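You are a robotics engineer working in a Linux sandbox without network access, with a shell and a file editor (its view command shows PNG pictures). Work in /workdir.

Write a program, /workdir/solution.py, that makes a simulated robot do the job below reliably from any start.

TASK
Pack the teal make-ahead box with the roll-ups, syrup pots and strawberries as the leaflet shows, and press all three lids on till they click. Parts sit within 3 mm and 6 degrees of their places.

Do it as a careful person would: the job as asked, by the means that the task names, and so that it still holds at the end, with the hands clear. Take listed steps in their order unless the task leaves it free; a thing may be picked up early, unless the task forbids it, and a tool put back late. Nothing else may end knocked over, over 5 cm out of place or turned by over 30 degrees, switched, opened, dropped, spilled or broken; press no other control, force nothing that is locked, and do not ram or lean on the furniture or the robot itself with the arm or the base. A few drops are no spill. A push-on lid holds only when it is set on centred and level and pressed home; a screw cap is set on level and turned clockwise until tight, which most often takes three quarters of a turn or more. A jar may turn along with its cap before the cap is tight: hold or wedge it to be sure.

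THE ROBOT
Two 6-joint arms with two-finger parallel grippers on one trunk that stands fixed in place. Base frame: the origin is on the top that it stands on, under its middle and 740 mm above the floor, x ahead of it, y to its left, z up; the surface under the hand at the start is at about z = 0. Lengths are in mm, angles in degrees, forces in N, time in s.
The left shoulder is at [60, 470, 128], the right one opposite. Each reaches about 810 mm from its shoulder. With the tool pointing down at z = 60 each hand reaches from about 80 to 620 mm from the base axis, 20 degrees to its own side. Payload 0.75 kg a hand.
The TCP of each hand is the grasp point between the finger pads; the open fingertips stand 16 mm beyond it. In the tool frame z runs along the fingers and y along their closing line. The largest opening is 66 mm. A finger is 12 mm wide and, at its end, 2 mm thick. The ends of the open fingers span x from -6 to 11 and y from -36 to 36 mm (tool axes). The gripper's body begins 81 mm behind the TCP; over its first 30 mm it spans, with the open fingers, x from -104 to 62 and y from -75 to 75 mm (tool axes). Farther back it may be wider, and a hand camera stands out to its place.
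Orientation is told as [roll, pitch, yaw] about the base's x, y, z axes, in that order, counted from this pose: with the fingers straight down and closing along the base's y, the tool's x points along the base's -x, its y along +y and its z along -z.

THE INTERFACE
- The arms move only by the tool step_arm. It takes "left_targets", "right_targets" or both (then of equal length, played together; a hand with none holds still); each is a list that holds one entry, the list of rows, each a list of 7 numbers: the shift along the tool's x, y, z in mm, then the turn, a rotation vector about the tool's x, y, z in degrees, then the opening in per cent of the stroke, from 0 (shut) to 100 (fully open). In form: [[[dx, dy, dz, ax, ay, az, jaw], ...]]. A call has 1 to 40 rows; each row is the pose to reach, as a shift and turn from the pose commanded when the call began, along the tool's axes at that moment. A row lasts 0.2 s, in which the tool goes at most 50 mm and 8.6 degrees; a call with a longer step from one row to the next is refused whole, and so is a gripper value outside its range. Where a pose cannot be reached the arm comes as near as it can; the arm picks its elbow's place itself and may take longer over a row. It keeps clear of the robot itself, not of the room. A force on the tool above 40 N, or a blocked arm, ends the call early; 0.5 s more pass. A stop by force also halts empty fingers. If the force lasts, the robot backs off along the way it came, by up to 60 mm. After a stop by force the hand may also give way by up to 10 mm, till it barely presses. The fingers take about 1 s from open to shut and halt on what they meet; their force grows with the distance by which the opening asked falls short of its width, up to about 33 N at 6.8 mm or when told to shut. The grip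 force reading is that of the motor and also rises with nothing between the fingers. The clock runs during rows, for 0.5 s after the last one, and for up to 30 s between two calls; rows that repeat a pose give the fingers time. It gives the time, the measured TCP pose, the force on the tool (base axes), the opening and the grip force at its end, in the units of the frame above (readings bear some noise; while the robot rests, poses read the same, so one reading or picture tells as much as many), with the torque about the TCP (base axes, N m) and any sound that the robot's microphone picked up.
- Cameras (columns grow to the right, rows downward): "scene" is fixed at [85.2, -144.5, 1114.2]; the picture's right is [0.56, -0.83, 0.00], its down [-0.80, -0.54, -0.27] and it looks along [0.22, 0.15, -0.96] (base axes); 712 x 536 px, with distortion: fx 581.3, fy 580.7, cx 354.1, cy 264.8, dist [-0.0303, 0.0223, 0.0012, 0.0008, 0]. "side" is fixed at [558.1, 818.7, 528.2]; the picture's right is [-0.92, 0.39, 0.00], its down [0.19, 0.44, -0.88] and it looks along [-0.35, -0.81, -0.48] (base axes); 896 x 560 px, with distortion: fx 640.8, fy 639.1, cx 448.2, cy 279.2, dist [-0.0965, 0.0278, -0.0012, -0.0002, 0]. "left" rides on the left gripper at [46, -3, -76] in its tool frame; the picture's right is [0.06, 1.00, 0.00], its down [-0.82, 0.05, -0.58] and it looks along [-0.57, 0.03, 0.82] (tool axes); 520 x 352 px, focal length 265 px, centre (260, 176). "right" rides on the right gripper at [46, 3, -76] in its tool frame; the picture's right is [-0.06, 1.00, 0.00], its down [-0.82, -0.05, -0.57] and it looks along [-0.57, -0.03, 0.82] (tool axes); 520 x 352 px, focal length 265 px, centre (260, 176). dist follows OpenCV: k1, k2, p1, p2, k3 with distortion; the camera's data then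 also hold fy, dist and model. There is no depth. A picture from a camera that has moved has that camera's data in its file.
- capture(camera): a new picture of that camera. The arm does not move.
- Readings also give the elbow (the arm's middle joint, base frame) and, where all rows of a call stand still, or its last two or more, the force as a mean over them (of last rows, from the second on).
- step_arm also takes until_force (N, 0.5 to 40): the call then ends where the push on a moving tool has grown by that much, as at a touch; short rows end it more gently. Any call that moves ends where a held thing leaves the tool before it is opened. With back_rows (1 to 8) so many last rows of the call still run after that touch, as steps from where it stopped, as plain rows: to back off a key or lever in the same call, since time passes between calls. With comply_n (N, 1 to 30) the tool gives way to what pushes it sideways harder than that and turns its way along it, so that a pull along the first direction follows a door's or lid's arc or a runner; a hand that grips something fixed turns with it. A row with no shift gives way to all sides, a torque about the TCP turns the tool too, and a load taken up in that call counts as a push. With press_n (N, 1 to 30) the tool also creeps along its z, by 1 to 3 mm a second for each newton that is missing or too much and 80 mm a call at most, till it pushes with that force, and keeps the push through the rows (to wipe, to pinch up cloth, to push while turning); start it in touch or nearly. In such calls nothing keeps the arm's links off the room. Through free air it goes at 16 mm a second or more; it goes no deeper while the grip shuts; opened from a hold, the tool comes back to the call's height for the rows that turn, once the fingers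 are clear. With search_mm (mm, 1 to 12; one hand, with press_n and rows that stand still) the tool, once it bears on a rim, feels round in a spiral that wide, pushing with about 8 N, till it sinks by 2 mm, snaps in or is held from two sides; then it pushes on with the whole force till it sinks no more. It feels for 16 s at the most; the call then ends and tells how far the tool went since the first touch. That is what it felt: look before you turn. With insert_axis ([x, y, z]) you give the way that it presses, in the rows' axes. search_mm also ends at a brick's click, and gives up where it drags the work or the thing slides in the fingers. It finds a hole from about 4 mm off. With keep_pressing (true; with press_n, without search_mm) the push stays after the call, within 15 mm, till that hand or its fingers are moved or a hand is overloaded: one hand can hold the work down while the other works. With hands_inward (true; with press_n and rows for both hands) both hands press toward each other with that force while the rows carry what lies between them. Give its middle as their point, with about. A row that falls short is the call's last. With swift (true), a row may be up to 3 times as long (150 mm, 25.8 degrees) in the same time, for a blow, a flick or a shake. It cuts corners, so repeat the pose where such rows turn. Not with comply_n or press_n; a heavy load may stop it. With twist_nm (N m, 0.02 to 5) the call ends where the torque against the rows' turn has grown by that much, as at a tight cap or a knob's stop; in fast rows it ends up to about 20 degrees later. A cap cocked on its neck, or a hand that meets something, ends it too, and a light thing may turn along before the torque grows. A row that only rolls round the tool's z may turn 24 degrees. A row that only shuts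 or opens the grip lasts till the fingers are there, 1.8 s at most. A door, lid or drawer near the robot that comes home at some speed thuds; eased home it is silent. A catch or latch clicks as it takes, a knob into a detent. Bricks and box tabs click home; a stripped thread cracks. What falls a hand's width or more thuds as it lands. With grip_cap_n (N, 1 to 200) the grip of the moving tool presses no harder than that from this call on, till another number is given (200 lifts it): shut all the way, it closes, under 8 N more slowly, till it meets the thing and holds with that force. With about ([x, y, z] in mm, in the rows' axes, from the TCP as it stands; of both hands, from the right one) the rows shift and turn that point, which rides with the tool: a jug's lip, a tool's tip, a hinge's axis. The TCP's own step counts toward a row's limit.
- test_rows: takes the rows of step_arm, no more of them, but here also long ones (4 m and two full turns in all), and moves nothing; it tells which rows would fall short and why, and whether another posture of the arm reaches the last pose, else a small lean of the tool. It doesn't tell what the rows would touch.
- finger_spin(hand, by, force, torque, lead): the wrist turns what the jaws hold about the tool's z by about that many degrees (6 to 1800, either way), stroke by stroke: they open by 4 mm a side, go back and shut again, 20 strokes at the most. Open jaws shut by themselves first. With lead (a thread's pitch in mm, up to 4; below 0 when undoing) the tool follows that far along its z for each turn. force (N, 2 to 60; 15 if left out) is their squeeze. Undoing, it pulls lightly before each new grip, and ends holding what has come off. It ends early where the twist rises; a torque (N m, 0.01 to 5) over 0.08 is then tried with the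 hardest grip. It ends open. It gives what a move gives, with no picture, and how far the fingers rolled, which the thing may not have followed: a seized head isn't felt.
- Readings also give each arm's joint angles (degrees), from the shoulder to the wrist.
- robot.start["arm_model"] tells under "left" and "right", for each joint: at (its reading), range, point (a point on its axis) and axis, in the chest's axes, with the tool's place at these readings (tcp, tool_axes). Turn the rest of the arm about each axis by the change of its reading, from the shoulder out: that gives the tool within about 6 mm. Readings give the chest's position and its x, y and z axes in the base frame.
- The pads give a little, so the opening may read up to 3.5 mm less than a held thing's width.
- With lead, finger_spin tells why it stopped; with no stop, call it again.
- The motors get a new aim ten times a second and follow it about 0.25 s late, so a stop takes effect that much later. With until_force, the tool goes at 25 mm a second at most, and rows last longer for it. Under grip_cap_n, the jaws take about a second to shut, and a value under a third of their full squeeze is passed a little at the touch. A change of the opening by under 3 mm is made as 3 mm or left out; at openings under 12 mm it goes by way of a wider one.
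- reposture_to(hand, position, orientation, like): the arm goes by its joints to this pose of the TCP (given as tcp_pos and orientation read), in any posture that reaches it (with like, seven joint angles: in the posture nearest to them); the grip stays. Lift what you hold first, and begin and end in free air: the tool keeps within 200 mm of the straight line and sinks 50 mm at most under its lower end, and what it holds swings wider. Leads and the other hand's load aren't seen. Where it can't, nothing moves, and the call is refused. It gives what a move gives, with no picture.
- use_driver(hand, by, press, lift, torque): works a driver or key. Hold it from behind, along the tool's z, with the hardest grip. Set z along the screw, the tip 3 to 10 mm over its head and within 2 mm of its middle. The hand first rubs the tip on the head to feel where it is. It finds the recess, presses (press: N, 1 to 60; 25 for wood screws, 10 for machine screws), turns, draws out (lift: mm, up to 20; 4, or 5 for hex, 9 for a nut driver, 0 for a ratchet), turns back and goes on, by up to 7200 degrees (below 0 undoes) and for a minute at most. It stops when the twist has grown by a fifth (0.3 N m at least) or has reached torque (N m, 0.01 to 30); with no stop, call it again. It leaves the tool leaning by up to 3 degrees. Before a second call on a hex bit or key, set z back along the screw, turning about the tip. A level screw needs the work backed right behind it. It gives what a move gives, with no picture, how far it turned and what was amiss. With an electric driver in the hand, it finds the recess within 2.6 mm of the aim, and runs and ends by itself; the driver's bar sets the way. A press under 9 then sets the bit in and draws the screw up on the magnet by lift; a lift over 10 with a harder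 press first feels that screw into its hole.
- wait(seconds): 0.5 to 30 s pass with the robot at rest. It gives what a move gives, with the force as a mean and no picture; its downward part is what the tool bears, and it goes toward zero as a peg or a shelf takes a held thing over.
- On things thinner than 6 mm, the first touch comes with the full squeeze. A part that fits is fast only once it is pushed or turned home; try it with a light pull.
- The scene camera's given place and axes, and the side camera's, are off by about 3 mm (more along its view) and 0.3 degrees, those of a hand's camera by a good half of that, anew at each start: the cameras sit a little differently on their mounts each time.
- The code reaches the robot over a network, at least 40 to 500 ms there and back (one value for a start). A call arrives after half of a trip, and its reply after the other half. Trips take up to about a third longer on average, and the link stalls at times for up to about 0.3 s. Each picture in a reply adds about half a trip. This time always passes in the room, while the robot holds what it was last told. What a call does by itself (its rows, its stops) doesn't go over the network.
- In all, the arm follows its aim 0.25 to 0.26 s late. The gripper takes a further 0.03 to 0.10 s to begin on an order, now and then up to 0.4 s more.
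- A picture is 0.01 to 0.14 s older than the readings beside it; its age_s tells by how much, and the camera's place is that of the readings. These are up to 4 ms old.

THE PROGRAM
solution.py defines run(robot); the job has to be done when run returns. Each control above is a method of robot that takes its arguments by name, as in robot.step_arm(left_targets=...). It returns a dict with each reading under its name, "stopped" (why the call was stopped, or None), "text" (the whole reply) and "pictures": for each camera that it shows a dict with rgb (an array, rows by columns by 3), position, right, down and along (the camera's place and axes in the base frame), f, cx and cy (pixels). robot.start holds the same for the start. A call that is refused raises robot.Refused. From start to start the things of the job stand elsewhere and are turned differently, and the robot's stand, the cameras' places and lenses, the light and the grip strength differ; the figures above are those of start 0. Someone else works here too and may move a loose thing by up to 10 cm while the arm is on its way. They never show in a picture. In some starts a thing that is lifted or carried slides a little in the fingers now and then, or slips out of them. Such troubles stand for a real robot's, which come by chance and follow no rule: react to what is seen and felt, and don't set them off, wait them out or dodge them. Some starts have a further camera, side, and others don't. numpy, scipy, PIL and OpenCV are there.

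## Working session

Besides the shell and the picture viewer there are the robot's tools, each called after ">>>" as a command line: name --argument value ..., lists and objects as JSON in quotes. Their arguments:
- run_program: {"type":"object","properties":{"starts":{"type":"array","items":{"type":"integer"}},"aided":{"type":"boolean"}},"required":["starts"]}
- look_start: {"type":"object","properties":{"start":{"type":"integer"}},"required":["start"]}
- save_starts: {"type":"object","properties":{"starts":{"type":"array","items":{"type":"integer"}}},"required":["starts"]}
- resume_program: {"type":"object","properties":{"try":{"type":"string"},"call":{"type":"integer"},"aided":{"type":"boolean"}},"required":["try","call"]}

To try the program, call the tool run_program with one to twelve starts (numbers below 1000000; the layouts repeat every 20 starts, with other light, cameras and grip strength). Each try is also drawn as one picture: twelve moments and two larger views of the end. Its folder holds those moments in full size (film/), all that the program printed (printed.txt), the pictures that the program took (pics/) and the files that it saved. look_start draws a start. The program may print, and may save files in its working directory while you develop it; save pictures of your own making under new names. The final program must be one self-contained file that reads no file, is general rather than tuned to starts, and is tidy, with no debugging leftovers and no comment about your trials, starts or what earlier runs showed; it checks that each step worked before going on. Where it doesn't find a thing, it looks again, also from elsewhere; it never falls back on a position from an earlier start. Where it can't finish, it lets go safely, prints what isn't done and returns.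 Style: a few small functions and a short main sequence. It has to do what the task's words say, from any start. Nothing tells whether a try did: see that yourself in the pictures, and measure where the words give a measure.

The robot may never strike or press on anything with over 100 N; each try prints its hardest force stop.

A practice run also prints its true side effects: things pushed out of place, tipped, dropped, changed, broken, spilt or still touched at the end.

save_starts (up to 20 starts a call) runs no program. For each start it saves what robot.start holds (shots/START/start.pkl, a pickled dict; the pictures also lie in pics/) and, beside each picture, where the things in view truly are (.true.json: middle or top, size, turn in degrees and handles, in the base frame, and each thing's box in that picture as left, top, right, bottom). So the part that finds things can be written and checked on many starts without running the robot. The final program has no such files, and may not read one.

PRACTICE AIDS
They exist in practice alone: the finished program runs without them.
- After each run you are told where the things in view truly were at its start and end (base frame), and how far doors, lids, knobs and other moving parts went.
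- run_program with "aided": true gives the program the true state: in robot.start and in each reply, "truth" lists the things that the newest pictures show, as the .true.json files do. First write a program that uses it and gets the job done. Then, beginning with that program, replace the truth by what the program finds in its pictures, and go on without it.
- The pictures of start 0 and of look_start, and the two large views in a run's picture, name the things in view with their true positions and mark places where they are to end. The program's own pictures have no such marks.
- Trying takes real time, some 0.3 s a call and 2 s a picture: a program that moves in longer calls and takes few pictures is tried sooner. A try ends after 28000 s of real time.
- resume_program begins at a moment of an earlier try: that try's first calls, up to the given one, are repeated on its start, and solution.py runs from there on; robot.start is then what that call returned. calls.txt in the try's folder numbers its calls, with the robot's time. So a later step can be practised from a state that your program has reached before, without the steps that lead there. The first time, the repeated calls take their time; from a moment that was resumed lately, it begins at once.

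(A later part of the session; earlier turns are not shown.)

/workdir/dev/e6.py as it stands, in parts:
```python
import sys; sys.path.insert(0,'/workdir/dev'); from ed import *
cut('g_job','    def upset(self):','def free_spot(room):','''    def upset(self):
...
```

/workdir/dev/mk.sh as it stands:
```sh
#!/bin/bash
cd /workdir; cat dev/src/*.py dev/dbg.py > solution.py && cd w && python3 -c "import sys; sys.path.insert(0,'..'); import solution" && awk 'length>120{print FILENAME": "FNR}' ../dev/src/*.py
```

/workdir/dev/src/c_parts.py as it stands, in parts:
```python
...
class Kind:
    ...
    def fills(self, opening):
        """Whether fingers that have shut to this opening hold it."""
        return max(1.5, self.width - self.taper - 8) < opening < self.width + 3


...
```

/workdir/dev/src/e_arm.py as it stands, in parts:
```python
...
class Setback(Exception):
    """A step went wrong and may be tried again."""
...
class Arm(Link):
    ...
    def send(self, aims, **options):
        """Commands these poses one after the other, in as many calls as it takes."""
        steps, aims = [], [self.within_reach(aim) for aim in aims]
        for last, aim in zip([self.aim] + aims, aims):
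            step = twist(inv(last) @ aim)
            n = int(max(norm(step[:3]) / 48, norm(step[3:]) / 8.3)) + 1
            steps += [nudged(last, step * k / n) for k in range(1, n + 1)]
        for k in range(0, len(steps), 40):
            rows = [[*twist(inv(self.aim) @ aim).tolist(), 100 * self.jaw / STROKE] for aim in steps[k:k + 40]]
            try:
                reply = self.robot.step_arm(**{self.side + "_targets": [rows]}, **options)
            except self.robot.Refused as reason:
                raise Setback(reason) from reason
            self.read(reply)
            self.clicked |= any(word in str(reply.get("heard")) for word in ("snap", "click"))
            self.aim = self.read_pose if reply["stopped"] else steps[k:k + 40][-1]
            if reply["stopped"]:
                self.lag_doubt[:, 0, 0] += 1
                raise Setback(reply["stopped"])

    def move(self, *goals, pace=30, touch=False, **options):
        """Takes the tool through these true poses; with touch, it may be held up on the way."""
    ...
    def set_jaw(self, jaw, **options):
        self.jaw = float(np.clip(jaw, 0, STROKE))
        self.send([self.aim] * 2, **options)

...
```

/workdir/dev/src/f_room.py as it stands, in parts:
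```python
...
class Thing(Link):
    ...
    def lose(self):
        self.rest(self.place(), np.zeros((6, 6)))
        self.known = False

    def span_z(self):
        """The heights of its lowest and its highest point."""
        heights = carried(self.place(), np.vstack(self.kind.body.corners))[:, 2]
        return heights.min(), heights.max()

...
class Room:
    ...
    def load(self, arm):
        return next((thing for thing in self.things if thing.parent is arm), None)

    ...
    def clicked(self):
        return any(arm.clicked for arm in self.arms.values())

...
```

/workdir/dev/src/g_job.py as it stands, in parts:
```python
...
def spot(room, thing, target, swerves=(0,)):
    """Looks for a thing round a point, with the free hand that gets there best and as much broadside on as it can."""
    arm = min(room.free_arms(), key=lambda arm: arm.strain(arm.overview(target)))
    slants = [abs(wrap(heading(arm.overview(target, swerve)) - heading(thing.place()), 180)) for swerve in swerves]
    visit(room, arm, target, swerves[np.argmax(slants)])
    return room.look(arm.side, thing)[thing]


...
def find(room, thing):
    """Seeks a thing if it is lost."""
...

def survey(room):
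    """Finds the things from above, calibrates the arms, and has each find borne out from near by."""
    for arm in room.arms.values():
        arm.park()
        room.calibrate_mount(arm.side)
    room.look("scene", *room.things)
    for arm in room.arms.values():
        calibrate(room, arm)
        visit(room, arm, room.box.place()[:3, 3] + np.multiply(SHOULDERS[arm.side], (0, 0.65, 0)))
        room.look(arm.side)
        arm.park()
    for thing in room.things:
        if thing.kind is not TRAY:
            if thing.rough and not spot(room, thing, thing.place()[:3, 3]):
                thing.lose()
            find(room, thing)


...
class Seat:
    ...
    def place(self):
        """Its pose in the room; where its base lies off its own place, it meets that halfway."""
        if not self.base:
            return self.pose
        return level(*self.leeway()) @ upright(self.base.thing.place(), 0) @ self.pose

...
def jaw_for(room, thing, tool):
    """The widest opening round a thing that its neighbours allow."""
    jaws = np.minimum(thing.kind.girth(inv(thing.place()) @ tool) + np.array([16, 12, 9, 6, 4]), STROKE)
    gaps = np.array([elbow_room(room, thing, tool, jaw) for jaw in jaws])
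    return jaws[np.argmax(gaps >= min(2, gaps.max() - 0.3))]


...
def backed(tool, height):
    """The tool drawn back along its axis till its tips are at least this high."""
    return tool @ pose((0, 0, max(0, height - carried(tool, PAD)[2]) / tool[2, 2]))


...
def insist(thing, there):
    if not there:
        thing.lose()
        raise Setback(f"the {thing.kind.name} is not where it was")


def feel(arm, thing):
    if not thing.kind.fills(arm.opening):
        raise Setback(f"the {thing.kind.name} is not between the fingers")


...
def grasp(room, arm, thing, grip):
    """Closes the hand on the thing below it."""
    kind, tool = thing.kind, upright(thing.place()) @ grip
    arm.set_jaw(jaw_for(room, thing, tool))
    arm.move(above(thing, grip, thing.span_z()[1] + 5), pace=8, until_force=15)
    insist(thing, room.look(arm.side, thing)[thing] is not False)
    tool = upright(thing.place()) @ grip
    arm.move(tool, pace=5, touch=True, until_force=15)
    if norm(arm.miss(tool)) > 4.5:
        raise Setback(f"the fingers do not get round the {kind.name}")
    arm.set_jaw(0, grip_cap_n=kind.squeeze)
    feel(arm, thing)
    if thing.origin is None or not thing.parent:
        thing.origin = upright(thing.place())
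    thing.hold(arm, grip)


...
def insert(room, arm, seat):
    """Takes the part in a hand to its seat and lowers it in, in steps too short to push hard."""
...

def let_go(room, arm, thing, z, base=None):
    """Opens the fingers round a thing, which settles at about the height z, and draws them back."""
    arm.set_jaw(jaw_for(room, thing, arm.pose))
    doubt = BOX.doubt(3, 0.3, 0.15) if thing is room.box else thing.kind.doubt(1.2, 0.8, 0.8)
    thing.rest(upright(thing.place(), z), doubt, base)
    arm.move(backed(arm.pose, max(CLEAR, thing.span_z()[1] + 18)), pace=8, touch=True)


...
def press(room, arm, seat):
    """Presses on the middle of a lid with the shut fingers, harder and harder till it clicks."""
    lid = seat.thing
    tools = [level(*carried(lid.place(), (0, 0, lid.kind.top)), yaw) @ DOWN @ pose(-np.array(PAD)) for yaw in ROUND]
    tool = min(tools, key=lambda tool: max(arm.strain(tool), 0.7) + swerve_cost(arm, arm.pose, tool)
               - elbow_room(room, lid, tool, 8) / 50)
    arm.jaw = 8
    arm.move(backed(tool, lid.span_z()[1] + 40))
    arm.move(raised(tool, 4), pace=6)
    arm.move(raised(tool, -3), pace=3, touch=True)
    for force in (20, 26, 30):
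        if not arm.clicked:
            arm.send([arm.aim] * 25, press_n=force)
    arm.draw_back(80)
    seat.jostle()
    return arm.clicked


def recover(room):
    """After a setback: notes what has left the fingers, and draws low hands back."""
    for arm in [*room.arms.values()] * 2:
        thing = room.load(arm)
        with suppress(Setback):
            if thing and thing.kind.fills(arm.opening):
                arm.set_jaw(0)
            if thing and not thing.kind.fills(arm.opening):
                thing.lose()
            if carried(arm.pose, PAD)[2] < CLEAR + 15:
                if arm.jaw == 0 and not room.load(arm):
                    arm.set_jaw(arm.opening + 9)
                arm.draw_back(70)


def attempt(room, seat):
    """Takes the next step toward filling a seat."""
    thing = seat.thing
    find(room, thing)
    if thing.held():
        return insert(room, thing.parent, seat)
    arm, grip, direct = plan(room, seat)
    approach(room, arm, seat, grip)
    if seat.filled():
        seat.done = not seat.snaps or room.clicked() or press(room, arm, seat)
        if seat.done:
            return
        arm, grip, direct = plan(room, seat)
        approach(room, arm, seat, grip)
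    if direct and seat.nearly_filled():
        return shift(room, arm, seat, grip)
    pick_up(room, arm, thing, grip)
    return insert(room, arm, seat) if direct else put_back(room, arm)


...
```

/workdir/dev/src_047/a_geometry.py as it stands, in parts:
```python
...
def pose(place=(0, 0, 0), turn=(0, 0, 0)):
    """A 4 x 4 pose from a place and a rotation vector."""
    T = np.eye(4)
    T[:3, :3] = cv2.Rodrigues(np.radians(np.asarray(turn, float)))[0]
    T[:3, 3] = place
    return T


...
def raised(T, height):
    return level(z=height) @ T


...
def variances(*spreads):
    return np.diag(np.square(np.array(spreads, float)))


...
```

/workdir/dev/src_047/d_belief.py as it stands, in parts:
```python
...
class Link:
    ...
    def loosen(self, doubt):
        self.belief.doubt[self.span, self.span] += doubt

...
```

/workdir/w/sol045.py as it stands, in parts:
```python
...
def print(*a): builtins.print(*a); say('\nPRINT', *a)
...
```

```bash
cd /workdir; cp -r dev/src dev/src_049; python3 - <<'E'
import sys; sys.path.insert(0,'/workdir/dev'); from ed import *
sub('g','''def let_go(room, arm, thing, z, base=None):
    """Opens the fingers round a thing, which settles at about the height z, and draws them back."""
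    arm.set_jaw(jaw_for(room, thing, arm.pose))
''','''def open_up(arm, jaw):
    """Opens the fingers; if they wedge themselves between ribs, shuts them and opens them a little higher up."""
    low = arm.pose
    arm.set_jaw(jaw)
    if arm.opening < arm.jaw - 2:
        arm.move(low @ pose((0, 0, -13)), pace=8, touch=True)
    if arm.opening < arm.jaw - 2:
        arm.move(low, pace=3, touch=True)
        arm.set_jaw(0)
        arm.move(raised(low, 5), pace=3, touch=True)
        arm.set_jaw(jaw)


def let_go(room, arm, thing, z, base=None):
    """Opens the fingers round a thing, which settles at about the height z, and draws them back."""
    open_up(arm, jaw_for(room, thing, arm.pose))
''')
sub('g','''                    arm.set_jaw(arm.opening + 9)''','''                    open_up(arm, arm.opening + 9)''')
sub('g','''    arm.jaw = 8
    arm.move(backed(tool, lid.span_z()[1] + 40))
''','''    arm.set_jaw(8, grip_cap_n=200)
    arm.move(backed(tool, lid.span_z()[1] + 40))
    if arm.opening > 11:
        raise Setback("the fingers do not shut")
''')
sub('g','''        seat.done = not seat.snaps or room.clicked() or press(room, arm, seat)
        if seat.done:
            return
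''','''        seat.done = not seat.snaps or room.clicked()
        if seat.done or press(room, arm, seat):
            return
''')
sub('e','''            self.clicked |= any(word in str(reply.get("heard")) for word in ("snap", "click"))
''','''            heard = str(reply.get("heard"))
            self.clicked = "pop" not in heard and (self.clicked or "snap" in heard or "click" in heard)
''')
sub('g','''    arm.set_jaw(0, grip_cap_n=kind.squeeze)
    feel(arm, thing)
''','''    arm.set_jaw(0, grip_cap_n=kind.squeeze)
    insist(thing, kind.fills(arm.opening))
''')
sub('c','''max(1.5, self.width - self.taper - 8) < opening''','''max(1.5, self.width - self.taper - 10.5) < opening''')
sub('g','''            if thing.rough and not spot(room, thing, thing.place()[:3, 3]):
                thing.lose()
            find(room, thing)
''','''            check_find(room, thing)
            find(room, thing)
''')
sub('g','''def survey(room):
''','''def check_find(room, thing):
    """Has a find from above borne out from near by, and a plate also broadside on, which shows where it ends."""
    if thing.known and thing.kind.plate:
        thing.loosen(variances(10, 0, 0, 0, 0, 0))
    if thing.known and (thing.rough or thing.kind.plate):
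        if not spot(room, thing, thing.place()[:3, 3], (50, -50) if thing.kind.plate else (0,)):
            thing.lose()


def survey(room):
''')
sub('g','''    """Finds the things from above, calibrates the arms, and has each find borne out from near by."""''','''    """Finds the things from above, calibrates the arms, and checks each find."""''')
E
dev/mk.sh
```

```text
(no output)
```

>>> run_program --starts '[127,135,128,130,132,133,140,141,143,144,145,146]' --aided true

```text
start 127: the program ran to its end; ended at 720 s after 433 calls; force stops 0; side effects: none; picture: runs/050_start127/film.png
truly, at the start (base frame, mm): make-ahead box middle [305.0, 90.0, 28.0], turned -14.0 degrees; long divider middle [283.0, -160.0, 27.0], turned -90.0 degrees; short divider middle [243.0, -125.0, 27.0], turned -90.0 degrees; roll-up rack middle [400.0, 482.0, 24.0], turned -89.0 degrees; french toast roll-up middle [476.0, 328.0, 22.0], turned -89.0 degrees; french toast roll-up middle [420.0, 327.0, 22.0], turned -89.0 degrees; french toast roll-up middle [365.0, 326.0, 22.0], turned -89.0 degrees; french toast roll-up middle [309.0, 325.0, 22.0], turned -89.0 degrees; syrup pot middle [258.0, 528.0, 21.0], turned 100.0 degrees; garnish strawberry middle [245.0, 359.0, 21.0], turned -89.0 degrees; syrup pot middle [265.0, 439.0, 21.0], turned 130.0 degrees; garnish strawberry middle [246.0, 284.0, 21.0], turned -89.0 degrees; syrup pot lid middle [113.0, -170.0, 5.0], turned -68.0 degrees; syrup pot lid middle [276.0, -324.0, 9.0], turned 73.0 degrees; make-ahead box lid middle [415.0, -215.0, 18.0], turned -90.0 degrees; roll-up tray middle [357.0, 396.0, 9.0], turned -89.0 degrees
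truly, at the end (base frame, mm): make-ahead box middle [197.0, 75.0, 28.0], turned -91.0 degrees; long divider middle [196.0, 67.0, 27.0], turned 179.0 degrees; short divider middle [197.0, 15.0, 27.0], turned -90.0 degrees; roll-up rack middle [197.0, 129.0, 24.0], turned -90.0 degrees; french toast roll-up middle [222.0, 130.0, 21.0], turned -90.0 degrees; french toast roll-up middle [170.0, 130.0, 21.0], turned -90.0 degrees; french toast roll-up middle [262.0, 129.0, 21.0], turned -90.0 degrees; french toast roll-up middle [132.0, 131.0, 21.0], turned -90.0 degrees; syrup pot middle [258.0, 528.0, 21.0], turned 100.0 degrees; garnish strawberry middle [245.0, 359.0, 21.0], turned -89.0 degrees; syrup pot middle [280.0, 473.0, 24.0], turned 153.0 degrees; garnish strawberry middle [246.0, 284.0, 21.0], turned -89.0 degrees; syrup pot lid middle [113.0, -170.0, 5.0], turned -68.0 degrees; syrup pot lid middle [276.0, -324.0, 9.0], turned 73.0 degrees; make-ahead box lid middle [415.0, -215.0, 18.0], turned -90.0 degrees; roll-up tray middle [357.0, 396.0, 9.0], turned -89.0 degrees
Setback: the box is not where it was
Setback: stopped in row 9 (left hand): the held thing left the tool; the commanded pose is now the measured one
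Stopped: the syrup pot is nowhere to be seen
Not done: syrup pot, syrup pot, pot lid, pot lid, strawberry, strawberry, box lid

start 135: the program ran to its end; ended at 1192 s after 725 calls; force stops 0; side effects: none; picture: runs/050_start135/film.png
truly, at the start (base frame, mm): make-ahead box middle [336.0, -10.0, 28.0], turned -84.0 degrees; long divider middle [283.0, -260.0, 27.0], turned -90.0 degrees; short divider middle [243.0, -225.0, 27.0], turned -90.0 degrees; roll-up rack middle [410.0, 380.0, 24.0], turned -90.0 degrees; french toast roll-up middle [484.0, 225.0, 22.0], turned -90.0 degrees; french toast roll-up middle [428.0, 225.0, 22.0], turned -90.0 degrees; french toast roll-up middle [372.0, 225.0, 22.0], turned -90.0 degrees; french toast roll-up middle [316.0, 225.0, 22.0], turned -90.0 degrees; syrup pot middle [254.0, 420.0, 21.0], turned -49.0 degrees; garnish strawberry middle [253.0, 260.0, 21.0], turned -90.0 degrees; syrup pot middle [260.0, 335.0, 21.0], turned -90.0 degrees; garnish strawberry middle [253.0, 185.0, 21.0], turned -90.0 degrees; syrup pot lid middle [132.0, -354.0, 5.0], turned 161.0 degrees; syrup pot lid middle [255.0, -425.0, 9.0], turned -90.0 degrees; make-ahead box lid middle [415.0, -315.0, 18.0], turned -90.0 degrees; roll-up tray middle [365.0, 295.0, 9.0], turned -90.0 degrees
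truly, at the end (base frame, mm): make-ahead box middle [189.0, 19.0, 28.0], turned -90.0 degrees; long divider middle [188.0, 11.0, 27.0], turned 0.0 degrees; short divider middle [188.0, -42.0, 27.0], turned -90.0 degrees; roll-up rack middle [190.0, 75.0, 24.0], turned -90.0 degrees; french toast roll-up middle [216.0, 74.0, 21.0], turned 90.0 degrees; french toast roll-up middle [165.0, 76.0, 21.0], turned -90.0 degrees; french toast roll-up middle [254.0, 74.0, 21.0], turned -90.0 degrees; french toast roll-up middle [126.0, 74.0, 21.0], turned -90.0 degrees; syrup pot middle [141.0, -63.0, 21.0], turned -105.0 degrees; garnish strawberry middle [141.0, -17.0, 20.0], turned -1.0 degrees; syrup pot middle [236.0, -64.0, 21.0], turned -58.0 degrees; garnish strawberry middle [235.0, -17.0, 20.0], turned -22.0 degrees; syrup pot lid middle [236.0, -64.0, 35.0], turned -106.0 degrees; syrup pot lid middle [141.0, -63.0, 35.0], turned -24.0 degrees; make-ahead box lid middle [189.0, 19.0, 63.0], turned -91.0 degrees; box lid tray middle [365.0, -315.0, 8.0], turned -90.0 degrees
Setback: the box is not where it was
The box is packed and its three lids have clicked.

start 128: the program ran to its end; ended at 1135 s after 659 calls; force stops 0; side effects: none; picture: runs/050_start128/film.png
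truly, at the start (base frame, mm): make-ahead box middle [363.0, -12.0, 28.0], turned -23.0 degrees; long divider middle [283.0, -260.0, 27.0], turned -90.0 degrees; short divider middle [243.0, -225.0, 27.0], turned -90.0 degrees; roll-up rack middle [410.0, 380.0, 24.0], turned -90.0 degrees; french toast roll-up middle [484.0, 225.0, 22.0], turned -90.0 degrees; french toast roll-up middle [428.0, 225.0, 22.0], turned -90.0 degrees; french toast roll-up middle [372.0, 225.0, 22.0], turned -90.0 degrees; french toast roll-up middle [316.0, 225.0, 22.0], turned -90.0 degrees; syrup pot middle [260.0, 410.0, 21.0], turned -90.0 degrees; garnish strawberry middle [253.0, 260.0, 21.0], turned -90.0 degrees; syrup pot middle [260.0, 335.0, 21.0], turned -90.0 degrees; garnish strawberry middle [253.0, 185.0, 21.0], turned -90.0 degrees; syrup pot lid middle [53.0, -272.0, 5.0], turned 47.0 degrees; syrup pot lid middle [255.0, -425.0, 9.0], turned -90.0 degrees; make-ahead box lid middle [415.0, -315.0, 18.0], turned -90.0 degrees; roll-up tray middle [365.0, 295.0, 9.0], turned -90.0 degrees
truly, at the end (base frame, mm): make-ahead box middle [191.0, 7.0, 28.0], turned -89.0 degrees; long divider middle [192.0, -1.0, 27.0], turned 1.0 degrees; short divider middle [193.0, -54.0, 27.0], turned -89.0 degrees; roll-up rack middle [190.0, 60.0, 24.0], turned -89.0 degrees; french toast roll-up middle [216.0, 61.0, 21.0], turned 91.0 degrees; french toast roll-up middle [163.0, 60.0, 21.0], turned -89.0 degrees; french toast roll-up middle [253.0, 63.0, 21.0], turned -89.0 degrees; french toast roll-up middle [125.0, 58.0, 21.0], turned -89.0 degrees; syrup pot middle [147.0, -78.0, 21.0], turned -135.0 degrees; garnish strawberry middle [145.0, -30.0, 20.0], turned 1.0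 degrees; syrup pot middle [240.0, -74.0, 21.0], turned -59.0 degrees; garnish strawberry middle [240.0, -29.0, 20.0], turned 1.0 degrees; syrup pot lid middle [240.0, -74.0, 35.0], turned 108.0 degrees; syrup pot lid middle [147.0, -78.0, 36.0], turned -29.0 degrees; make-ahead box lid middle [192.0, 7.0, 63.0], turned -89.0 degrees; box lid tray middle [365.0, -315.0, 8.0], turned -90.0 degrees
Setback: the box is not where it was
The box is packed and its three lids have clicked.

start 130: the program ran to its end; ended at 896 s after 553 calls; force stops 0; side effects: none; picture: runs/050_start130/film.png
truly, at the start (base frame, mm): make-ahead box middle [344.0, 45.0, 28.0], turned -88.0 degrees; long divider middle [283.0, -210.0, 27.0], turned -90.0 degrees; short divider middle [243.0, -175.0, 27.0], turned -90.0 degrees; roll-up rack middle [410.0, 430.0, 24.0], turned -90.0 degrees; french toast roll-up middle [484.0, 275.0, 22.0], turned -90.0 degrees; french toast roll-up middle [428.0, 275.0, 22.0], turned -90.0 degrees; french toast roll-up middle [372.0, 275.0, 22.0], turned -90.0 degrees; french toast roll-up middle [316.0, 275.0, 22.0], turned -90.0 degrees; syrup pot middle [260.0, 460.0, 21.0], turned -90.0 degrees; garnish strawberry middle [253.0, 310.0, 21.0], turned -90.0 degrees; syrup pot middle [260.0, 385.0, 21.0], turned -90.0 degrees; garnish strawberry middle [253.0, 235.0, 21.0], turned -90.0 degrees; syrup pot lid middle [68.0, -238.0, 5.0], turned 120.0 degrees; syrup pot lid middle [249.0, -389.0, 9.0], turned 156.0 degrees; make-ahead box lid middle [415.0, -265.0, 18.0], turned -90.0 degrees; box lid tray middle [365.0, -265.0, 8.0], turned -90.0 degrees
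truly, at the end (base frame, mm): make-ahead box middle [198.0, 28.0, 28.0], turned -89.0 degrees; long divider middle [198.0, 20.0, 27.0], turned 1.0 degrees; short divider middle [199.0, -32.0, 27.0], turned -89.0 degrees; roll-up rack middle [196.0, 83.0, 24.0], turned -89.0 degrees; french toast roll-up middle [221.0, 84.0, 21.0], turned -89.0 degrees; french toast roll-up middle [169.0, 84.0, 21.0], turned -89.0 degrees; french toast roll-up middle [261.0, 84.0, 21.0], turned -89.0 degrees; french toast roll-up middle [131.0, 82.0, 21.0], turned -89.0 degrees; syrup pot middle [153.0, -56.0, 21.0], turned -180.0 degrees; garnish strawberry middle [153.0, -10.0, 20.0], turned 1.0 degrees; syrup pot middle [247.0, -54.0, 21.0], turned -60.0 degrees; garnish strawberry middle [245.0, -7.0, 20.0], turned 1.0 degrees; syrup pot lid middle [246.0, -54.0, 36.0], turned -179.0 degrees; syrup pot lid middle [153.0, -56.0, 36.0], turned -142.0 degrees; make-ahead box lid middle [198.0, 28.0, 63.0], turned -89.0 degrees; roll-up tray middle [365.0, 345.0, 9.0], turned -90.0 degrees
The box is packed and its three lids have clicked.

start 132: the program ran to its end; ended at 1127 s after 584 calls; force stops 0; side effects: none; picture: runs/050_start132/film.png
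truly, at the start (base frame, mm): make-ahead box middle [266.0, -34.0, 28.0], turned -7.0 degrees; long divider middle [283.0, -260.0, 27.0], turned -90.0 degrees; short divider middle [243.0, -225.0, 27.0], turned -90.0 degrees; roll-up rack middle [410.0, 380.0, 24.0], turned -90.0 degrees; french toast roll-up middle [484.0, 225.0, 22.0], turned -90.0 degrees; french toast roll-up middle [428.0, 225.0, 22.0], turned -90.0 degrees; french toast roll-up middle [372.0, 225.0, 22.0], turned -90.0 degrees; french toast roll-up middle [316.0, 225.0, 22.0], turned -90.0 degrees; syrup pot middle [260.0, 410.0, 21.0], turned -90.0 degrees; garnish strawberry middle [253.0, 260.0, 21.0], turned -90.0 degrees; syrup pot middle [260.0, 335.0, 21.0], turned -90.0 degrees; garnish strawberry middle [253.0, 185.0, 21.0], turned -90.0 degrees; syrup pot lid middle [135.0, -312.0, 5.0], turned -47.0 degrees; syrup pot lid middle [255.0, -425.0, 9.0], turned -90.0 degrees; make-ahead box lid middle [415.0, -315.0, 18.0], turned -90.0 degrees; roll-up tray middle [365.0, 295.0, 9.0], turned -90.0 degrees
truly, at the end (base frame, mm): make-ahead box middle [195.0, 9.0, 28.0], turned -89.0 degrees; long divider middle [195.0, 1.0, 27.0], turned 1.0 degrees; short divider middle [196.0, -51.0, 27.0], turned -89.0 degrees; roll-up rack middle [194.0, 64.0, 24.0], turned -89.0 degrees; french toast roll-up middle [219.0, 65.0, 21.0], turned -89.0 degrees; french toast roll-up middle [167.0, 63.0, 21.0], turned -89.0 degrees; french toast roll-up middle [257.0, 64.0, 21.0], turned -89.0 degrees; french toast roll-up middle [129.0, 63.0, 21.0], turned -89.0 degrees; syrup pot middle [149.0, -74.0, 21.0], turned -134.0 degrees; garnish strawberry middle [147.0, -27.0, 20.0], turned -1.0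 degrees; syrup pot middle [244.0, -73.0, 21.0], turned -43.0 degrees; garnish strawberry middle [242.0, -26.0, 20.0], turned -1.0 degrees; syrup pot lid middle [244.0, -73.0, 35.0], turned 59.0 degrees; syrup pot lid middle [149.0, -74.0, 35.0], turned -29.0 degrees; make-ahead box lid middle [195.0, 8.0, 63.0], turned -89.0 degrees; box lid tray middle [365.0, -315.0, 8.0], turned -90.0 degrees
Setback: the pot lid is not where it was
The box is packed and its three lids have clicked.

start 133: the program ran to its end; ended at 1024 s after 609 calls; force stops 0; side effects: none; picture: runs/050_start133/film.png
truly, at the start (base frame, mm): make-ahead box middle [271.0, -3.0, 28.0], turned 164.0 degrees; long divider middle [283.0, -260.0, 27.0], turned -90.0 degrees; short divider middle [243.0, -225.0, 27.0], turned -90.0 degrees; roll-up rack middle [410.0, 380.0, 24.0], turned -90.0 degrees; french toast roll-up middle [484.0, 225.0, 22.0], turned -90.0 degrees; french toast roll-up middle [428.0, 225.0, 22.0], turned -90.0 degrees; french toast roll-up middle [372.0, 225.0, 22.0], turned -90.0 degrees; french toast roll-up middle [316.0, 225.0, 22.0], turned -90.0 degrees; syrup pot middle [260.0, 410.0, 21.0], turned -90.0 degrees; garnish strawberry middle [253.0, 260.0, 21.0], turned -90.0 degrees; syrup pot middle [260.0, 335.0, 21.0], turned -90.0 degrees; garnish strawberry middle [253.0, 185.0, 21.0], turned -90.0 degrees; syrup pot lid middle [98.0, -278.0, 5.0], turned -92.0 degrees; syrup pot lid middle [267.0, -443.0, 9.0], turned -104.0 degrees; make-ahead box lid middle [415.0, -315.0, 18.0], turned -90.0 degrees; make-ahead box leaflet middle [630.0, -10.0, 133.0], turned -90.0 degrees
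truly, at the end (base frame, mm): make-ahead box middle [197.0, 12.0, 28.0], turned -89.0 degrees; long divider middle [197.0, 4.0, 27.0], turned -179.0 degrees; short divider middle [198.0, -48.0, 27.0], turned -89.0 degrees; roll-up rack middle [197.0, 66.0, 24.0], turned -89.0 degrees; french toast roll-up middle [224.0, 66.0, 21.0], turned 91.0 degrees; french toast roll-up middle [170.0, 66.0, 21.0], turned -89.0 degrees; french toast roll-up middle [261.0, 67.0, 21.0], turned -89.0 degrees; french toast roll-up middle [132.0, 65.0, 21.0], turned -89.0 degrees; syrup pot middle [152.0, -71.0, 21.0], turned -119.0 degrees; garnish strawberry middle [152.0, -25.0, 20.0], turned 0.0 degrees; syrup pot middle [245.0, -70.0, 21.0], turned -42.0 degrees; garnish strawberry middle [244.0, -23.0, 20.0], turned 2.0 degrees; syrup pot lid middle [245.0, -70.0, 36.0], turned -63.0 degrees; syrup pot lid middle [152.0, -71.0, 35.0], turned -57.0 degrees; make-ahead box lid middle [198.0, 12.0, 63.0], turned -89.0 degrees; box lid tray middle [365.0, -315.0, 8.0], turned -90.0 degrees
Setback: stopped in row 6 (left hand): the held thing left the tool; the commanded pose is now the measured one
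The box is packed and its three lids have clicked.

start 140: the program ran to its end; ended at 1013 s after 602 calls; force stops 0; side effects: none; picture: runs/050_start140/film.png
truly, at the start (base frame, mm): make-ahead box middle [344.0, -11.0, 28.0], turned -83.0 degrees; long divider middle [283.0, -260.0, 27.0], turned -90.0 degrees; short divider middle [243.0, -225.0, 27.0], turned -90.0 degrees; roll-up rack middle [395.0, 359.0, 24.0], turned 87.0 degrees; french toast roll-up middle [484.0, 225.0, 22.0], turned -90.0 degrees; french toast roll-up middle [428.0, 225.0, 22.0], turned -90.0 degrees; french toast roll-up middle [372.0, 225.0, 22.0], turned -90.0 degrees; french toast roll-up middle [316.0, 225.0, 22.0], turned -90.0 degrees; syrup pot middle [260.0, 410.0, 21.0], turned -90.0 degrees; garnish strawberry middle [253.0, 260.0, 21.0], turned -90.0 degrees; syrup pot middle [260.0, 335.0, 21.0], turned -90.0 degrees; garnish strawberry middle [253.0, 185.0, 21.0], turned -90.0 degrees; syrup pot lid middle [132.0, -285.0, 5.0], turned 85.0 degrees; syrup pot lid middle [264.0, -447.0, 9.0], turned -79.0 degrees; make-ahead box lid middle [415.0, -315.0, 18.0], turned -90.0 degrees; roll-up tray middle [365.0, 295.0, 9.0], turned -90.0 degrees
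truly, at the end (base frame, mm): make-ahead box middle [184.0, 10.0, 28.0], turned -89.0 degrees; long divider middle [184.0, 3.0, 27.0], turned 1.0 degrees; short divider middle [185.0, -50.0, 27.0], turned -89.0 degrees; roll-up rack middle [183.0, 66.0, 24.0], turned 91.0 degrees; french toast roll-up middle [210.0, 65.0, 21.0], turned 91.0 degrees; french toast roll-up middle [158.0, 65.0, 21.0], turned -89.0 degrees; french toast roll-up middle [248.0, 68.0, 21.0], turned -89.0 degrees; french toast roll-up middle [119.0, 64.0, 21.0], turned -89.0 degrees; syrup pot middle [140.0, -73.0, 21.0], turned -119.0 degrees; garnish strawberry middle [139.0, -27.0, 20.0], turned 1.0 degrees; syrup pot middle [233.0, -70.0, 21.0], turned -58.0 degrees; garnish strawberry middle [231.0, -25.0, 20.0], turned 1.0 degrees; syrup pot lid middle [233.0, -70.0, 35.0], turned 146.0 degrees; syrup pot lid middle [140.0, -73.0, 35.0], turned -32.0 degrees; make-ahead box lid middle [184.0, 10.0, 62.0], turned -89.0 degrees; box lid tray middle [365.0, -315.0, 8.0], turned -90.0 degrees
Setback: the box is not where it was
The box is packed and its three lids have clicked.

start 141: the program ran to its end; ended at 1011 s after 592 calls; force stops 0; side effects: none; picture: runs/050_start141/film.png
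truly, at the start (base frame, mm): make-ahead box middle [362.0, -19.0, 28.0], turned -93.0 degrees; long divider middle [130.0, -268.0, 23.0], turned -130.0 degrees; short divider middle [243.0, -225.0, 27.0], turned -90.0 degrees; roll-up rack middle [410.0, 380.0, 24.0], turned -90.0 degrees; french toast roll-up middle [484.0, 225.0, 22.0], turned -90.0 degrees; french toast roll-up middle [428.0, 225.0, 22.0], turned -90.0 degrees; french toast roll-up middle [372.0, 225.0, 22.0], turned -90.0 degrees; french toast roll-up middle [316.0, 225.0, 22.0], turned -90.0 degrees; syrup pot middle [240.0, 425.0, 21.0], turned 82.0 degrees; garnish strawberry middle [253.0, 260.0, 21.0], turned -90.0 degrees; syrup pot middle [260.0, 335.0, 21.0], turned -90.0 degrees; garnish strawberry middle [253.0, 185.0, 21.0], turned -90.0 degrees; syrup pot lid middle [245.0, -345.0, 9.0], turned -90.0 degrees; syrup pot lid middle [261.0, -447.0, 9.0], turned 12.0 degrees; make-ahead box lid middle [415.0, -315.0, 18.0], turned -90.0 degrees; make-ahead box leaflet middle [630.0, -10.0, 133.0], turned -90.0 degrees
truly, at the end (base frame, mm): make-ahead box middle [187.0, 14.0, 28.0], turned -89.0 degrees; long divider middle [187.0, 6.0, 27.0], turned -179.0 degrees; short divider middle [187.0, -47.0, 27.0], turned -89.0 degrees; roll-up rack middle [186.0, 69.0, 24.0], turned -89.0 degrees; french toast roll-up middle [211.0, 68.0, 21.0], turned -89.0 degrees; french toast roll-up middle [159.0, 68.0, 21.0], turned -89.0 degrees; french toast roll-up middle [250.0, 70.0, 21.0], turned -89.0 degrees; french toast roll-up middle [121.0, 68.0, 21.0], turned -89.0 degrees; syrup pot middle [141.0, -70.0, 21.0], turned 22.0 degrees; garnish strawberry middle [142.0, -23.0, 20.0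], turned 1.0 degrees; syrup pot middle [235.0, -68.0, 21.0], turned -43.0 degrees; garnish strawberry middle [234.0, -22.0, 20.0], turned -1.0 degrees; syrup pot lid middle [235.0, -68.0, 35.0], turned -28.0 degrees; syrup pot lid middle [141.0, -70.0, 36.0], turned 42.0 degrees; make-ahead box lid middle [187.0, 13.0, 63.0], turned -89.0 degrees; box lid tray middle [365.0, -315.0, 8.0], turned -90.0 degrees
Setback: the box is not where it was
The box is packed and its three lids have clicked.

start 143: the program ran to its end; ended at 1074 s after 609 calls; force stops 0; side effects: none; picture: runs/050_start143/film.png
truly, at the start (base frame, mm): make-ahead box middle [363.0, -5.0, 28.0], turned -92.0 degrees; long divider middle [283.0, -260.0, 27.0], turned -90.0 degrees; short divider middle [243.0, -225.0, 27.0], turned -90.0 degrees; roll-up rack middle [410.0, 380.0, 24.0], turned -90.0 degrees; french toast roll-up middle [484.0, 225.0, 22.0], turned -90.0 degrees; french toast roll-up middle [428.0, 225.0, 22.0], turned -90.0 degrees; french toast roll-up middle [372.0, 225.0, 22.0], turned -90.0 degrees; french toast roll-up middle [316.0, 225.0, 22.0], turned -90.0 degrees; syrup pot middle [239.0, 432.0, 21.0], turned -100.0 degrees; garnish strawberry middle [253.0, 260.0, 21.0], turned -90.0 degrees; syrup pot middle [260.0, 335.0, 21.0], turned -90.0 degrees; garnish strawberry middle [253.0, 185.0, 21.0], turned -90.0 degrees; syrup pot lid middle [139.0, -303.0, 5.0], turned 36.0 degrees; syrup pot lid middle [255.0, -425.0, 9.0], turned -90.0 degrees; make-ahead box lid middle [415.0, -315.0, 18.0], turned -90.0 degrees; roll-up tray middle [365.0, 295.0, 9.0], turned -90.0 degrees
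truly, at the end (base frame, mm): make-ahead box middle [192.0, 5.0, 28.0], turned -89.0 degrees; long divider middle [192.0, -3.0, 27.0], turned 1.0 degrees; short divider middle [193.0, -55.0, 27.0], turned -89.0 degrees; roll-up rack middle [192.0, 60.0, 24.0], turned -89.0 degrees; french toast roll-up middle [219.0, 60.0, 21.0], turned 91.0 degrees; french toast roll-up middle [167.0, 60.0, 21.0], turned -89.0 degrees; french toast roll-up middle [257.0, 59.0, 21.0], turned -89.0 degrees; french toast roll-up middle [128.0, 58.0, 21.0], turned -89.0 degrees; syrup pot middle [146.0, -78.0, 21.0], turned -175.0 degrees; garnish strawberry middle [146.0, -32.0, 20.0], turned -1.0 degrees; syrup pot middle [240.0, -78.0, 21.0], turned -62.0 degrees; garnish strawberry middle [238.0, -30.0, 20.0], turned -2.0 degrees; syrup pot lid middle [240.0, -77.0, 36.0], turned 66.0 degrees; syrup pot lid middle [146.0, -78.0, 35.0], turned -30.0 degrees; make-ahead box lid middle [192.0, 5.0, 62.0], turned -89.0 degrees; box lid tray middle [365.0, -315.0, 8.0], turned -90.0 degrees
The box is packed and its three lids have clicked.

start 144: the program ran to its end; ended at 1339 s after 618 calls; force stops 0; side effects: none; picture: runs/050_start144/film.png
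truly, at the start (base frame, mm): make-ahead box middle [337.0, -18.0, 28.0], turned -92.0 degrees; long divider middle [283.0, -260.0, 27.0], turned -90.0 degrees; short divider middle [243.0, -225.0, 27.0], turned -90.0 degrees; roll-up rack middle [399.0, 349.0, 25.0], turned -87.0 degrees; french toast roll-up middle [484.0, 225.0, 22.0], turned -90.0 degrees; french toast roll-up middle [428.0, 225.0, 22.0], turned -90.0 degrees; french toast roll-up middle [372.0, 225.0, 22.0], turned -90.0 degrees; french toast roll-up middle [316.0, 225.0, 22.0], turned -90.0 degrees; syrup pot middle [269.0, 432.0, 21.0], turned 171.0 degrees; garnish strawberry middle [253.0, 260.0, 21.0], turned -90.0 degrees; syrup pot middle [260.0, 335.0, 21.0], turned -90.0 degrees; garnish strawberry middle [253.0, 185.0, 21.0], turned -90.0 degrees; syrup pot lid middle [110.0, -269.0, 5.0], turned -92.0 degrees; syrup pot lid middle [255.0, -425.0, 9.0], turned -90.0 degrees; make-ahead box lid middle [415.0, -315.0, 18.0], turned -90.0 degrees; make-ahead box leaflet middle [630.0, -10.0, 133.0], turned -90.0 degrees
truly, at the end (base frame, mm): make-ahead box middle [192.0, 7.0, 28.0], turned -89.0 degrees; long divider middle [192.0, -1.0, 27.0], turned 1.0 degrees; short divider middle [192.0, -54.0, 27.0], turned -89.0 degrees; roll-up rack middle [191.0, 62.0, 24.0], turned -89.0 degrees; french toast roll-up middle [217.0, 62.0, 21.0], turned 91.0 degrees; french toast roll-up middle [164.0, 62.0, 21.0], turned -89.0 degrees; french toast roll-up middle [256.0, 63.0, 21.0], turned -89.0 degrees; french toast roll-up middle [126.0, 62.0, 21.0], turned -89.0 degrees; syrup pot middle [146.0, -76.0, 21.0], turned 112.0 degrees; garnish strawberry middle [144.0, -28.0, 20.0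], turned -6.0 degrees; syrup pot middle [239.0, -75.0, 21.0], turned -59.0 degrees; garnish strawberry middle [240.0, -31.0, 20.0], turned 3.0 degrees; syrup pot lid middle [239.0, -74.0, 36.0], turned -46.0 degrees; syrup pot lid middle [146.0, -76.0, 35.0], turned -27.0 degrees; make-ahead box lid middle [192.0, 7.0, 63.0], turned -90.0 degrees; box lid tray middle [365.0, -315.0, 8.0], turned -90.0 degrees
Setback: the strawberry is not where it was
The box is packed and its three lids have clicked.

start 145: the program ran to its end; ended at 1006 s after 609 calls; force stops 0; side effects: none; picture: runs/050_start145/film.png
truly, at the start (base frame, mm): make-ahead box middle [294.0, -12.0, 28.0], turned -5.0 degrees; long divider middle [283.0, -260.0, 27.0], turned -90.0 degrees; short divider middle [243.0, -225.0, 27.0], turned -90.0 degrees; roll-up rack middle [410.0, 380.0, 24.0], turned -90.0 degrees; french toast roll-up middle [485.0, 254.0, 22.0], turned 108.0 degrees; french toast roll-up middle [430.0, 225.0, 22.0], turned -90.0 degrees; french toast roll-up middle [374.0, 225.0, 22.0], turned -90.0 degrees; french toast roll-up middle [318.0, 225.0, 22.0], turned -90.0 degrees; syrup pot middle [260.0, 410.0, 21.0], turned -90.0 degrees; garnish strawberry middle [253.0, 260.0, 21.0], turned -90.0 degrees; syrup pot middle [260.0, 335.0, 21.0], turned -90.0 degrees; garnish strawberry middle [253.0, 185.0, 21.0], turned -90.0 degrees; syrup pot lid middle [112.0, -308.0, 5.0], turned -100.0 degrees; syrup pot lid middle [255.0, -425.0, 9.0], turned -90.0 degrees; make-ahead box lid middle [415.0, -315.0, 18.0], turned -90.0 degrees; roll-up tray middle [365.0, 295.0, 9.0], turned -90.0 degrees
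truly, at the end (base frame, mm): make-ahead box middle [192.0, 11.0, 28.0], turned -90.0 degrees; long divider middle [192.0, 3.0, 27.0], turned 0.0 degrees; short divider middle [192.0, -50.0, 27.0], turned -90.0 degrees; roll-up rack middle [192.0, 65.0, 24.0], turned -90.0 degrees; french toast roll-up middle [219.0, 65.0, 21.0], turned 90.0 degrees; french toast roll-up middle [167.0, 64.0, 21.0], turned -90.0 degrees; french toast roll-up middle [256.0, 64.0, 21.0], turned -90.0 degrees; french toast roll-up middle [129.0, 64.0, 21.0], turned -90.0 degrees; syrup pot middle [146.0, -71.0, 21.0], turned -120.0 degrees; garnish strawberry middle [146.0, -28.0, 20.0], turned -1.0 degrees; syrup pot middle [239.0, -72.0, 21.0], turned -42.0 degrees; garnish strawberry middle [238.0, -25.0, 20.0], turned -1.0 degrees; syrup pot lid middle [239.0, -72.0, 36.0], turned -57.0 degrees; syrup pot lid middle [146.0, -71.0, 35.0], turned -16.0 degrees; make-ahead box lid middle [192.0, 11.0, 62.0], turned -90.0 degrees; box lid tray middle [365.0, -315.0, 8.0], turned -90.0 degrees
Setback: the roll-up is not where it was
The box is packed and its three lids have clicked.

start 146: the program ran to its end; ended at 1060 s after 635 calls; force stops 0; side effects: none; picture: runs/050_start146/film.png
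truly, at the start (base frame, mm): make-ahead box middle [367.0, -14.0, 28.0], turned -90.0 degrees; long divider middle [113.0, -264.0, 23.0], turned -69.0 degrees; short divider middle [243.0, -225.0, 27.0], turned -90.0 degrees; roll-up rack middle [391.0, 386.0, 24.0], turned -86.0 degrees; french toast roll-up middle [475.0, 236.0, 22.0], turned -86.0 degrees; french toast roll-up middle [419.0, 232.0, 22.0], turned -86.0 degrees; french toast roll-up middle [363.0, 229.0, 22.0], turned -86.0 degrees; french toast roll-up middle [307.0, 225.0, 22.0], turned -86.0 degrees; syrup pot middle [240.0, 407.0, 21.0], turned -86.0 degrees; garnish strawberry middle [242.0, 256.0, 21.0], turned -86.0 degrees; syrup pot middle [264.0, 330.0, 21.0], turned -148.0 degrees; garnish strawberry middle [247.0, 182.0, 21.0], turned -86.0 degrees; syrup pot lid middle [245.0, -345.0, 9.0], turned -90.0 degrees; syrup pot lid middle [272.0, -441.0, 9.0], turned -143.0 degrees; make-ahead box lid middle [415.0, -315.0, 18.0], turned -90.0 degrees; roll-up tray middle [352.0, 298.0, 9.0], turned -86.0 degrees
truly, at the end (base frame, mm): make-ahead box middle [193.0, 8.0, 28.0], turned -90.0 degrees; long divider middle [194.0, 0.0, 27.0], turned -180.0 degrees; short divider middle [193.0, -53.0, 27.0], turned -90.0 degrees; roll-up rack middle [192.0, 62.0, 24.0], turned -90.0 degrees; french toast roll-up middle [217.0, 61.0, 21.0], turned -90.0 degrees; french toast roll-up middle [165.0, 62.0, 21.0], turned -90.0 degrees; french toast roll-up middle [256.0, 61.0, 21.0], turned -90.0 degrees; french toast roll-up middle [128.0, 61.0, 21.0], turned -90.0 degrees; syrup pot middle [147.0, -75.0, 21.0], turned -86.0 degrees; garnish strawberry middle [147.0, -29.0, 20.0], turned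 -3.0 degrees; syrup pot middle [241.0, -74.0, 21.0], turned -104.0 degrees; garnish strawberry middle [240.0, -28.0, 20.0], turned 0.0 degrees; syrup pot lid middle [241.0, -74.0, 36.0], turned -30.0 degrees; syrup pot lid middle [147.0, -75.0, 35.0], turned -82.0 degrees; make-ahead box lid middle [193.0, 8.0, 62.0], turned -90.0 degrees; box lid tray middle [365.0, -315.0, 8.0], turned -90.0 degrees
The box is packed and its three lids have clicked.
```

```bash
cd /workdir; grep -n -e PRINT -e heard runs/050_start127/trace.txt | cut -c1-200; n=$(grep -n 'held thing left' runs/050_start127/trace.txt | head -1 | cut -d: -f1); sed -n "$((n-18)),$((n+16))p" runs/050_start127/trace.txt | cut -c1-250; grep -l leant runs/050*/trace.txt; python3 dev/score.py 050
```

```text
42:PRINT Setback: the box is not where it was
473:PRINT Setback: stopped in row 9 (left hand): the held thing left the tool; the commanded pose is now the measured one
525:PRINT Stopped: the syrup pot is nowhere to be seen
529:PRINT Not done: syrup pot, syrup pot, pot lid, pot lid, strawberry, strawberry, box lid
-- fill syrup pot
-- approach syrup pot left
  #369 t=568 r (312.0 -202.6 210.5 | -69.8 tilt 32.1) o66.0 F[2.5, 1.8, 0.5] g0.1    miss [-1.2  0.7 -1.2]
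  #370 t=572 l (246.1 446.7 140.2 | 149.8 tilt 12.0) o66.0 F[1.8, 0.0, 0.6] g0.1    miss [-0.3 -1.2  1. ]
LOOK 148 #371 left 0.3s: syrup pot <0.53/0.50/1 0.70/0.69/1> d[ 1.3 -1.6  0.1 -0.  -0.   0. ]
  #372 t=574 l (256.6 439.8 98.6 | 150.1 tilt 11.9) o66.0 F[-0.9, 0.2, 1.2] g0.1    miss [ 1.  -1.9  2.4]
LOOK 149 #373 left 0.3s: syrup pot <0.75/0.78/1 0.75/0.78/1>
CHECK syrup pot False offset [447.44   0.77   0.15] tries 0 rel [-447.    18.9    0.7   -0.1   -0.2   90.8]
-- grasp syrup pot left
  #374 t=576 l (256.4 439.0 97.2 | 150.2 tilt 11.7) o56.9 F[0.1, -0.3, 1.2] g0.1   
  #375 t=578 l (261.7 437.6 59.7 | 149.9 tilt 11.9) o56.9 F[0.0, 0.0, 0.9] g0.0 {'until_force': 15}   miss [-0.7 -0.3  0.3]
LOOK 150 #376 left 0.3s: syrup pot ?? <0.37/0.38/0>; syrup pot <0.61/0.67/1 0.60/0.67/0>
  #377 t=580 l (265.9 436.9 43.3 | 150.1 tilt 11.8) o56.9 F[0.4, -0.2, 0.7] g0.1 {'until_force': 15}   miss [ 0.7  0.7 -0.7]
  #378 t=582 l (264.9 435.8 41.8 | 149.5 tilt 12.1) o41.6 F[0.9, -1.3, 0.8] g5.9 {'grip_cap_n': 8}  
  #379 t=584 l (264.5 437.0 64.8 | 149.7 tilt 11.9) o41.6 F[-0.2, 0.5, -2.6] g6.1    miss [-0.5  1.2 -2. ]
LOOK 151 #380 left 0.2s: syrup pot NO <0.30/0.37/0>; syrup pot <0.56/0.68/1 0.58/0.68/0>
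-- insert syrup pot left
-- carry syrup pot left
  #381 t=587 l (264.4 438.2 137.4 | 149.5 tilt 12.0) o18.7 F[-0.5, 0.4, -1.2] g0.0  stopped in row 9 (left hand): the held thing left the tool; the commanded pose is now the measured one ['stopped in row 9 (left hand): the held thing left the tool; t
PRINT Setback: stopped in row 9 (left hand): the held thing left the tool; the commanded pose is now the measured one

-- recover
  #382 t=593 l (283.3 335.9 221.1 | -78.6 tilt 7.0) o65.8 F[-0.8, 2.0, -1.5] g0.1    miss [0.9 0.6 3.1]
LOOK 152 #383 left 0.3s: SOUGHT syrup pot MISSING
  #384 t=599 l (250.6 490.0 251.0 | 130.1 tilt 0.1) o65.8 F[1.3, -0.3, 0.9] g0.1    miss [0.6 0.  1. ]
  #385 t=603 r (250.4 -488.1 249.5 | -130.0 tilt 0.5) o66.0 F[2.0, -1.2, 0.4] g0.2    miss [ 0.4  1.9 -0.5]
  #387 t=610 l (320.5 383.6 210.9 | -67.2 tilt 6.9) o65.8 F[-1.6, 0.8, -1.6] g0.1    miss [ 0.3 -0.6 -1.4]
LOOK 153 #388 left 0.4s: SOUGHT syrup pot MISSING
  #389 t=618 l (123.4 148.0 211.7 | 100.7 tilt 7.1) o65.8 F[-0.8, 1.6, -1.2] g0.1    miss [ 0.7 -1.  -0.3]
LOOK 154 #390 left 1.0s: box ERR(-3.5 -1.3 -0.1|0.3); box lid ERR(-4.3 8.5 -0.4|-0.8); pot lid ERR(-5.2 -2.6 0.8|0.0); pot lid ERR(-4.8 -1.4 -0.1|0.0); short divider ERR(-3.9 -2.9 1.1|-0.6); SOUGHT syrup pot MISSING
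  #391 t=627 l (324.6 434.1 160.1 | -81.4 tilt 27.0) o65.8 F[0.0, 0.4, 0.9] g0.0    miss [-1.4 -0.3  0.6]
LOOK 155 #392 left 0.4s: SOUGHT syrup pot MISSING
  #393 t=629 l (283.5 348.4 218.5 | -75.8 tilt 7.0) o65.8 F[0.2, 0.5, -1.1] g0.0    miss [-0.3  0.7  0.5]
LOOK 156 #394 left 0.4s: SOUGHT syrup pot MISSING
  #395 t=634 l (296.0 458.8 218.1 | 176.7 tilt 7.2) o65.8 F[3.2, 0.5, 2.0] g0.0    miss [0.7 0.5 0.1]
050_start127  divid: 0.9 divid: 1.3 rack: 1.0 roll-: 2.4 1.9 0.8 1.9 pot: 536.8! 483.1! lid: 166.9! 317.2! straw: 320.9/-88°! 245.9/-88°! lid: 362.8!
050_start128  divid: 0.9 divid: 1.0 rack: 1.3 roll-: 0.8 1.3 1.3 2.4 pot: 2.1 1.1 lid: 1.1 2.1 straw: 0.4 1.6 lid: 2.2
050_start130  divid: 0.1 divid: 0.7 rack: 1.3 roll-: 2.5 2.9! 0.6 2.1 pot: 0.7 0.6 lid: 0.4 0.7 straw: 1.7 0.7 lid: 1.0
050_start132  divid: 0.1 divid: 0.7 rack: 0.7 roll-: 1.7 1.0 1.3 1.2 pot: 0.8 0.6 lid: 0.6 0.8 straw: 1.9 0.7 lid: 1.4
050_start133  divid: 0.1 divid: 0.7 rack: 1.0 roll-: 2.0 0.2 0.9 0.2 pot: 0.8 0.4 lid: 0.4 0.8 straw: 1.4 0.7 lid: 1.0
050_start135  divid: 1.0 divid: 1.0 rack: 2.0 roll-: 1.1 3.4! 1.1 1.3 pot: 1.3 0.2 lid: 0.2 1.3 straw: 1.0 1.0/-22°! lid: 1.0
050_start140  divid: 0.1 divid: 0.7 rack: 0.7 roll-: 1.1 1.6 1.8 0.2 pot: 0.8 1.1 lid: 1.1 0.8 straw: 1.1 1.0 lid: 0.0
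050_start141  divid: 0.1 divid: 1.1 rack: 0.7 roll-: 1.4 1.0 0.6 2.0 pot: 0.6 0.4 lid: 0.4 0.6 straw: 1.4 1.0 lid: 1.0
050_start143  divid: 0.1 divid: 0.7 rack: 1.2 roll-: 1.5 2.4 0.9 1.4 pot: 0.8 0.4 lid: 1.4 0.8 straw: 0.4 1.6 lid: 0.0
050_start144  divid: 0.1 divid: 1.1 rack: 0.7 roll-: 0.3 1.5 1.0 2.0 pot: 0.8 1.4 lid: 1.7 0.8 straw: 2.5/-7°! 2.8! lid: 1.0
050_start145  divid: 1.4 divid: 0.3 rack: 0.3 roll-: 0.3 1.3 1.3 0.3 pot: 1.3 0.2 lid: 1.3 1.3 straw: 2.1 1.0 lid: 0.0
050_start146  divid: 1.0 divid: 0.3 rack: 1.0 roll-: 2.5 1.9 1.2 0.9 pot: 1.3 0.8 lid: 0.8 1.3 straw: 1.0 1.1 lid: 0.0
```

```bash
cd /workdir; python3 dev/lv.py 050_start127 151,152,153,156 2 1.3 raw; python3 - <<'E'
import pickle
log=pickle.load(open('/workdir/runs/050_start127/log.pkl','rb'))
for l in log:
    if l['kind']=='look' and l['n'] in (151,152,156):
        print(l['n'],[t for t in l['truth'] if t['name']=='syrup pot'])
E
```

```text
151 [{'name': 'syrup pot', 'centre': [258.0, 528.0, 21.0], 'size': [42.0, 42.0, 33.0], 'yaw': 100.0, 'tilt': 0, 'foot_top_z': [4.0, 37.0]}, {'name': 'syrup pot', 'centre': [265.0, 439.0, 44.0], 'size': [42.0, 42.0, 33.0], 'yaw': 130.0, 'tilt': 0, 'foot_top_z': [27.0, 60.0]}]
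152 [{'name': 'syrup pot', 'centre': [258.0, 528.0, 21.0], 'size': [42.0, 42.0, 33.0], 'yaw': 100.0, 'tilt': 0, 'foot_top_z': [4.0, 37.0]}, {'name': 'syrup pot', 'centre': [280.0, 473.0, 24.0], 'size': [42.0, 42.0, 33.0], 'yaw': 153.0, 'tilt': 84, 'foot_top_z': [-5.0, 53.0]}]
156 [{'name': 'syrup pot', 'centre': [258.0, 528.0, 21.0], 'size': [42.0, 42.0, 33.0], 'yaw': 100.0, 'tilt': 0, 'foot_top_z': [4.0, 37.0]}, {'name': 'syrup pot', 'centre': [280.0, 473.0, 24.0], 'size': [42.0, 42.0, 33.0], 'yaw': 153.0, 'tilt': 84, 'foot_top_z': [-5.0, 53.0]}]
```

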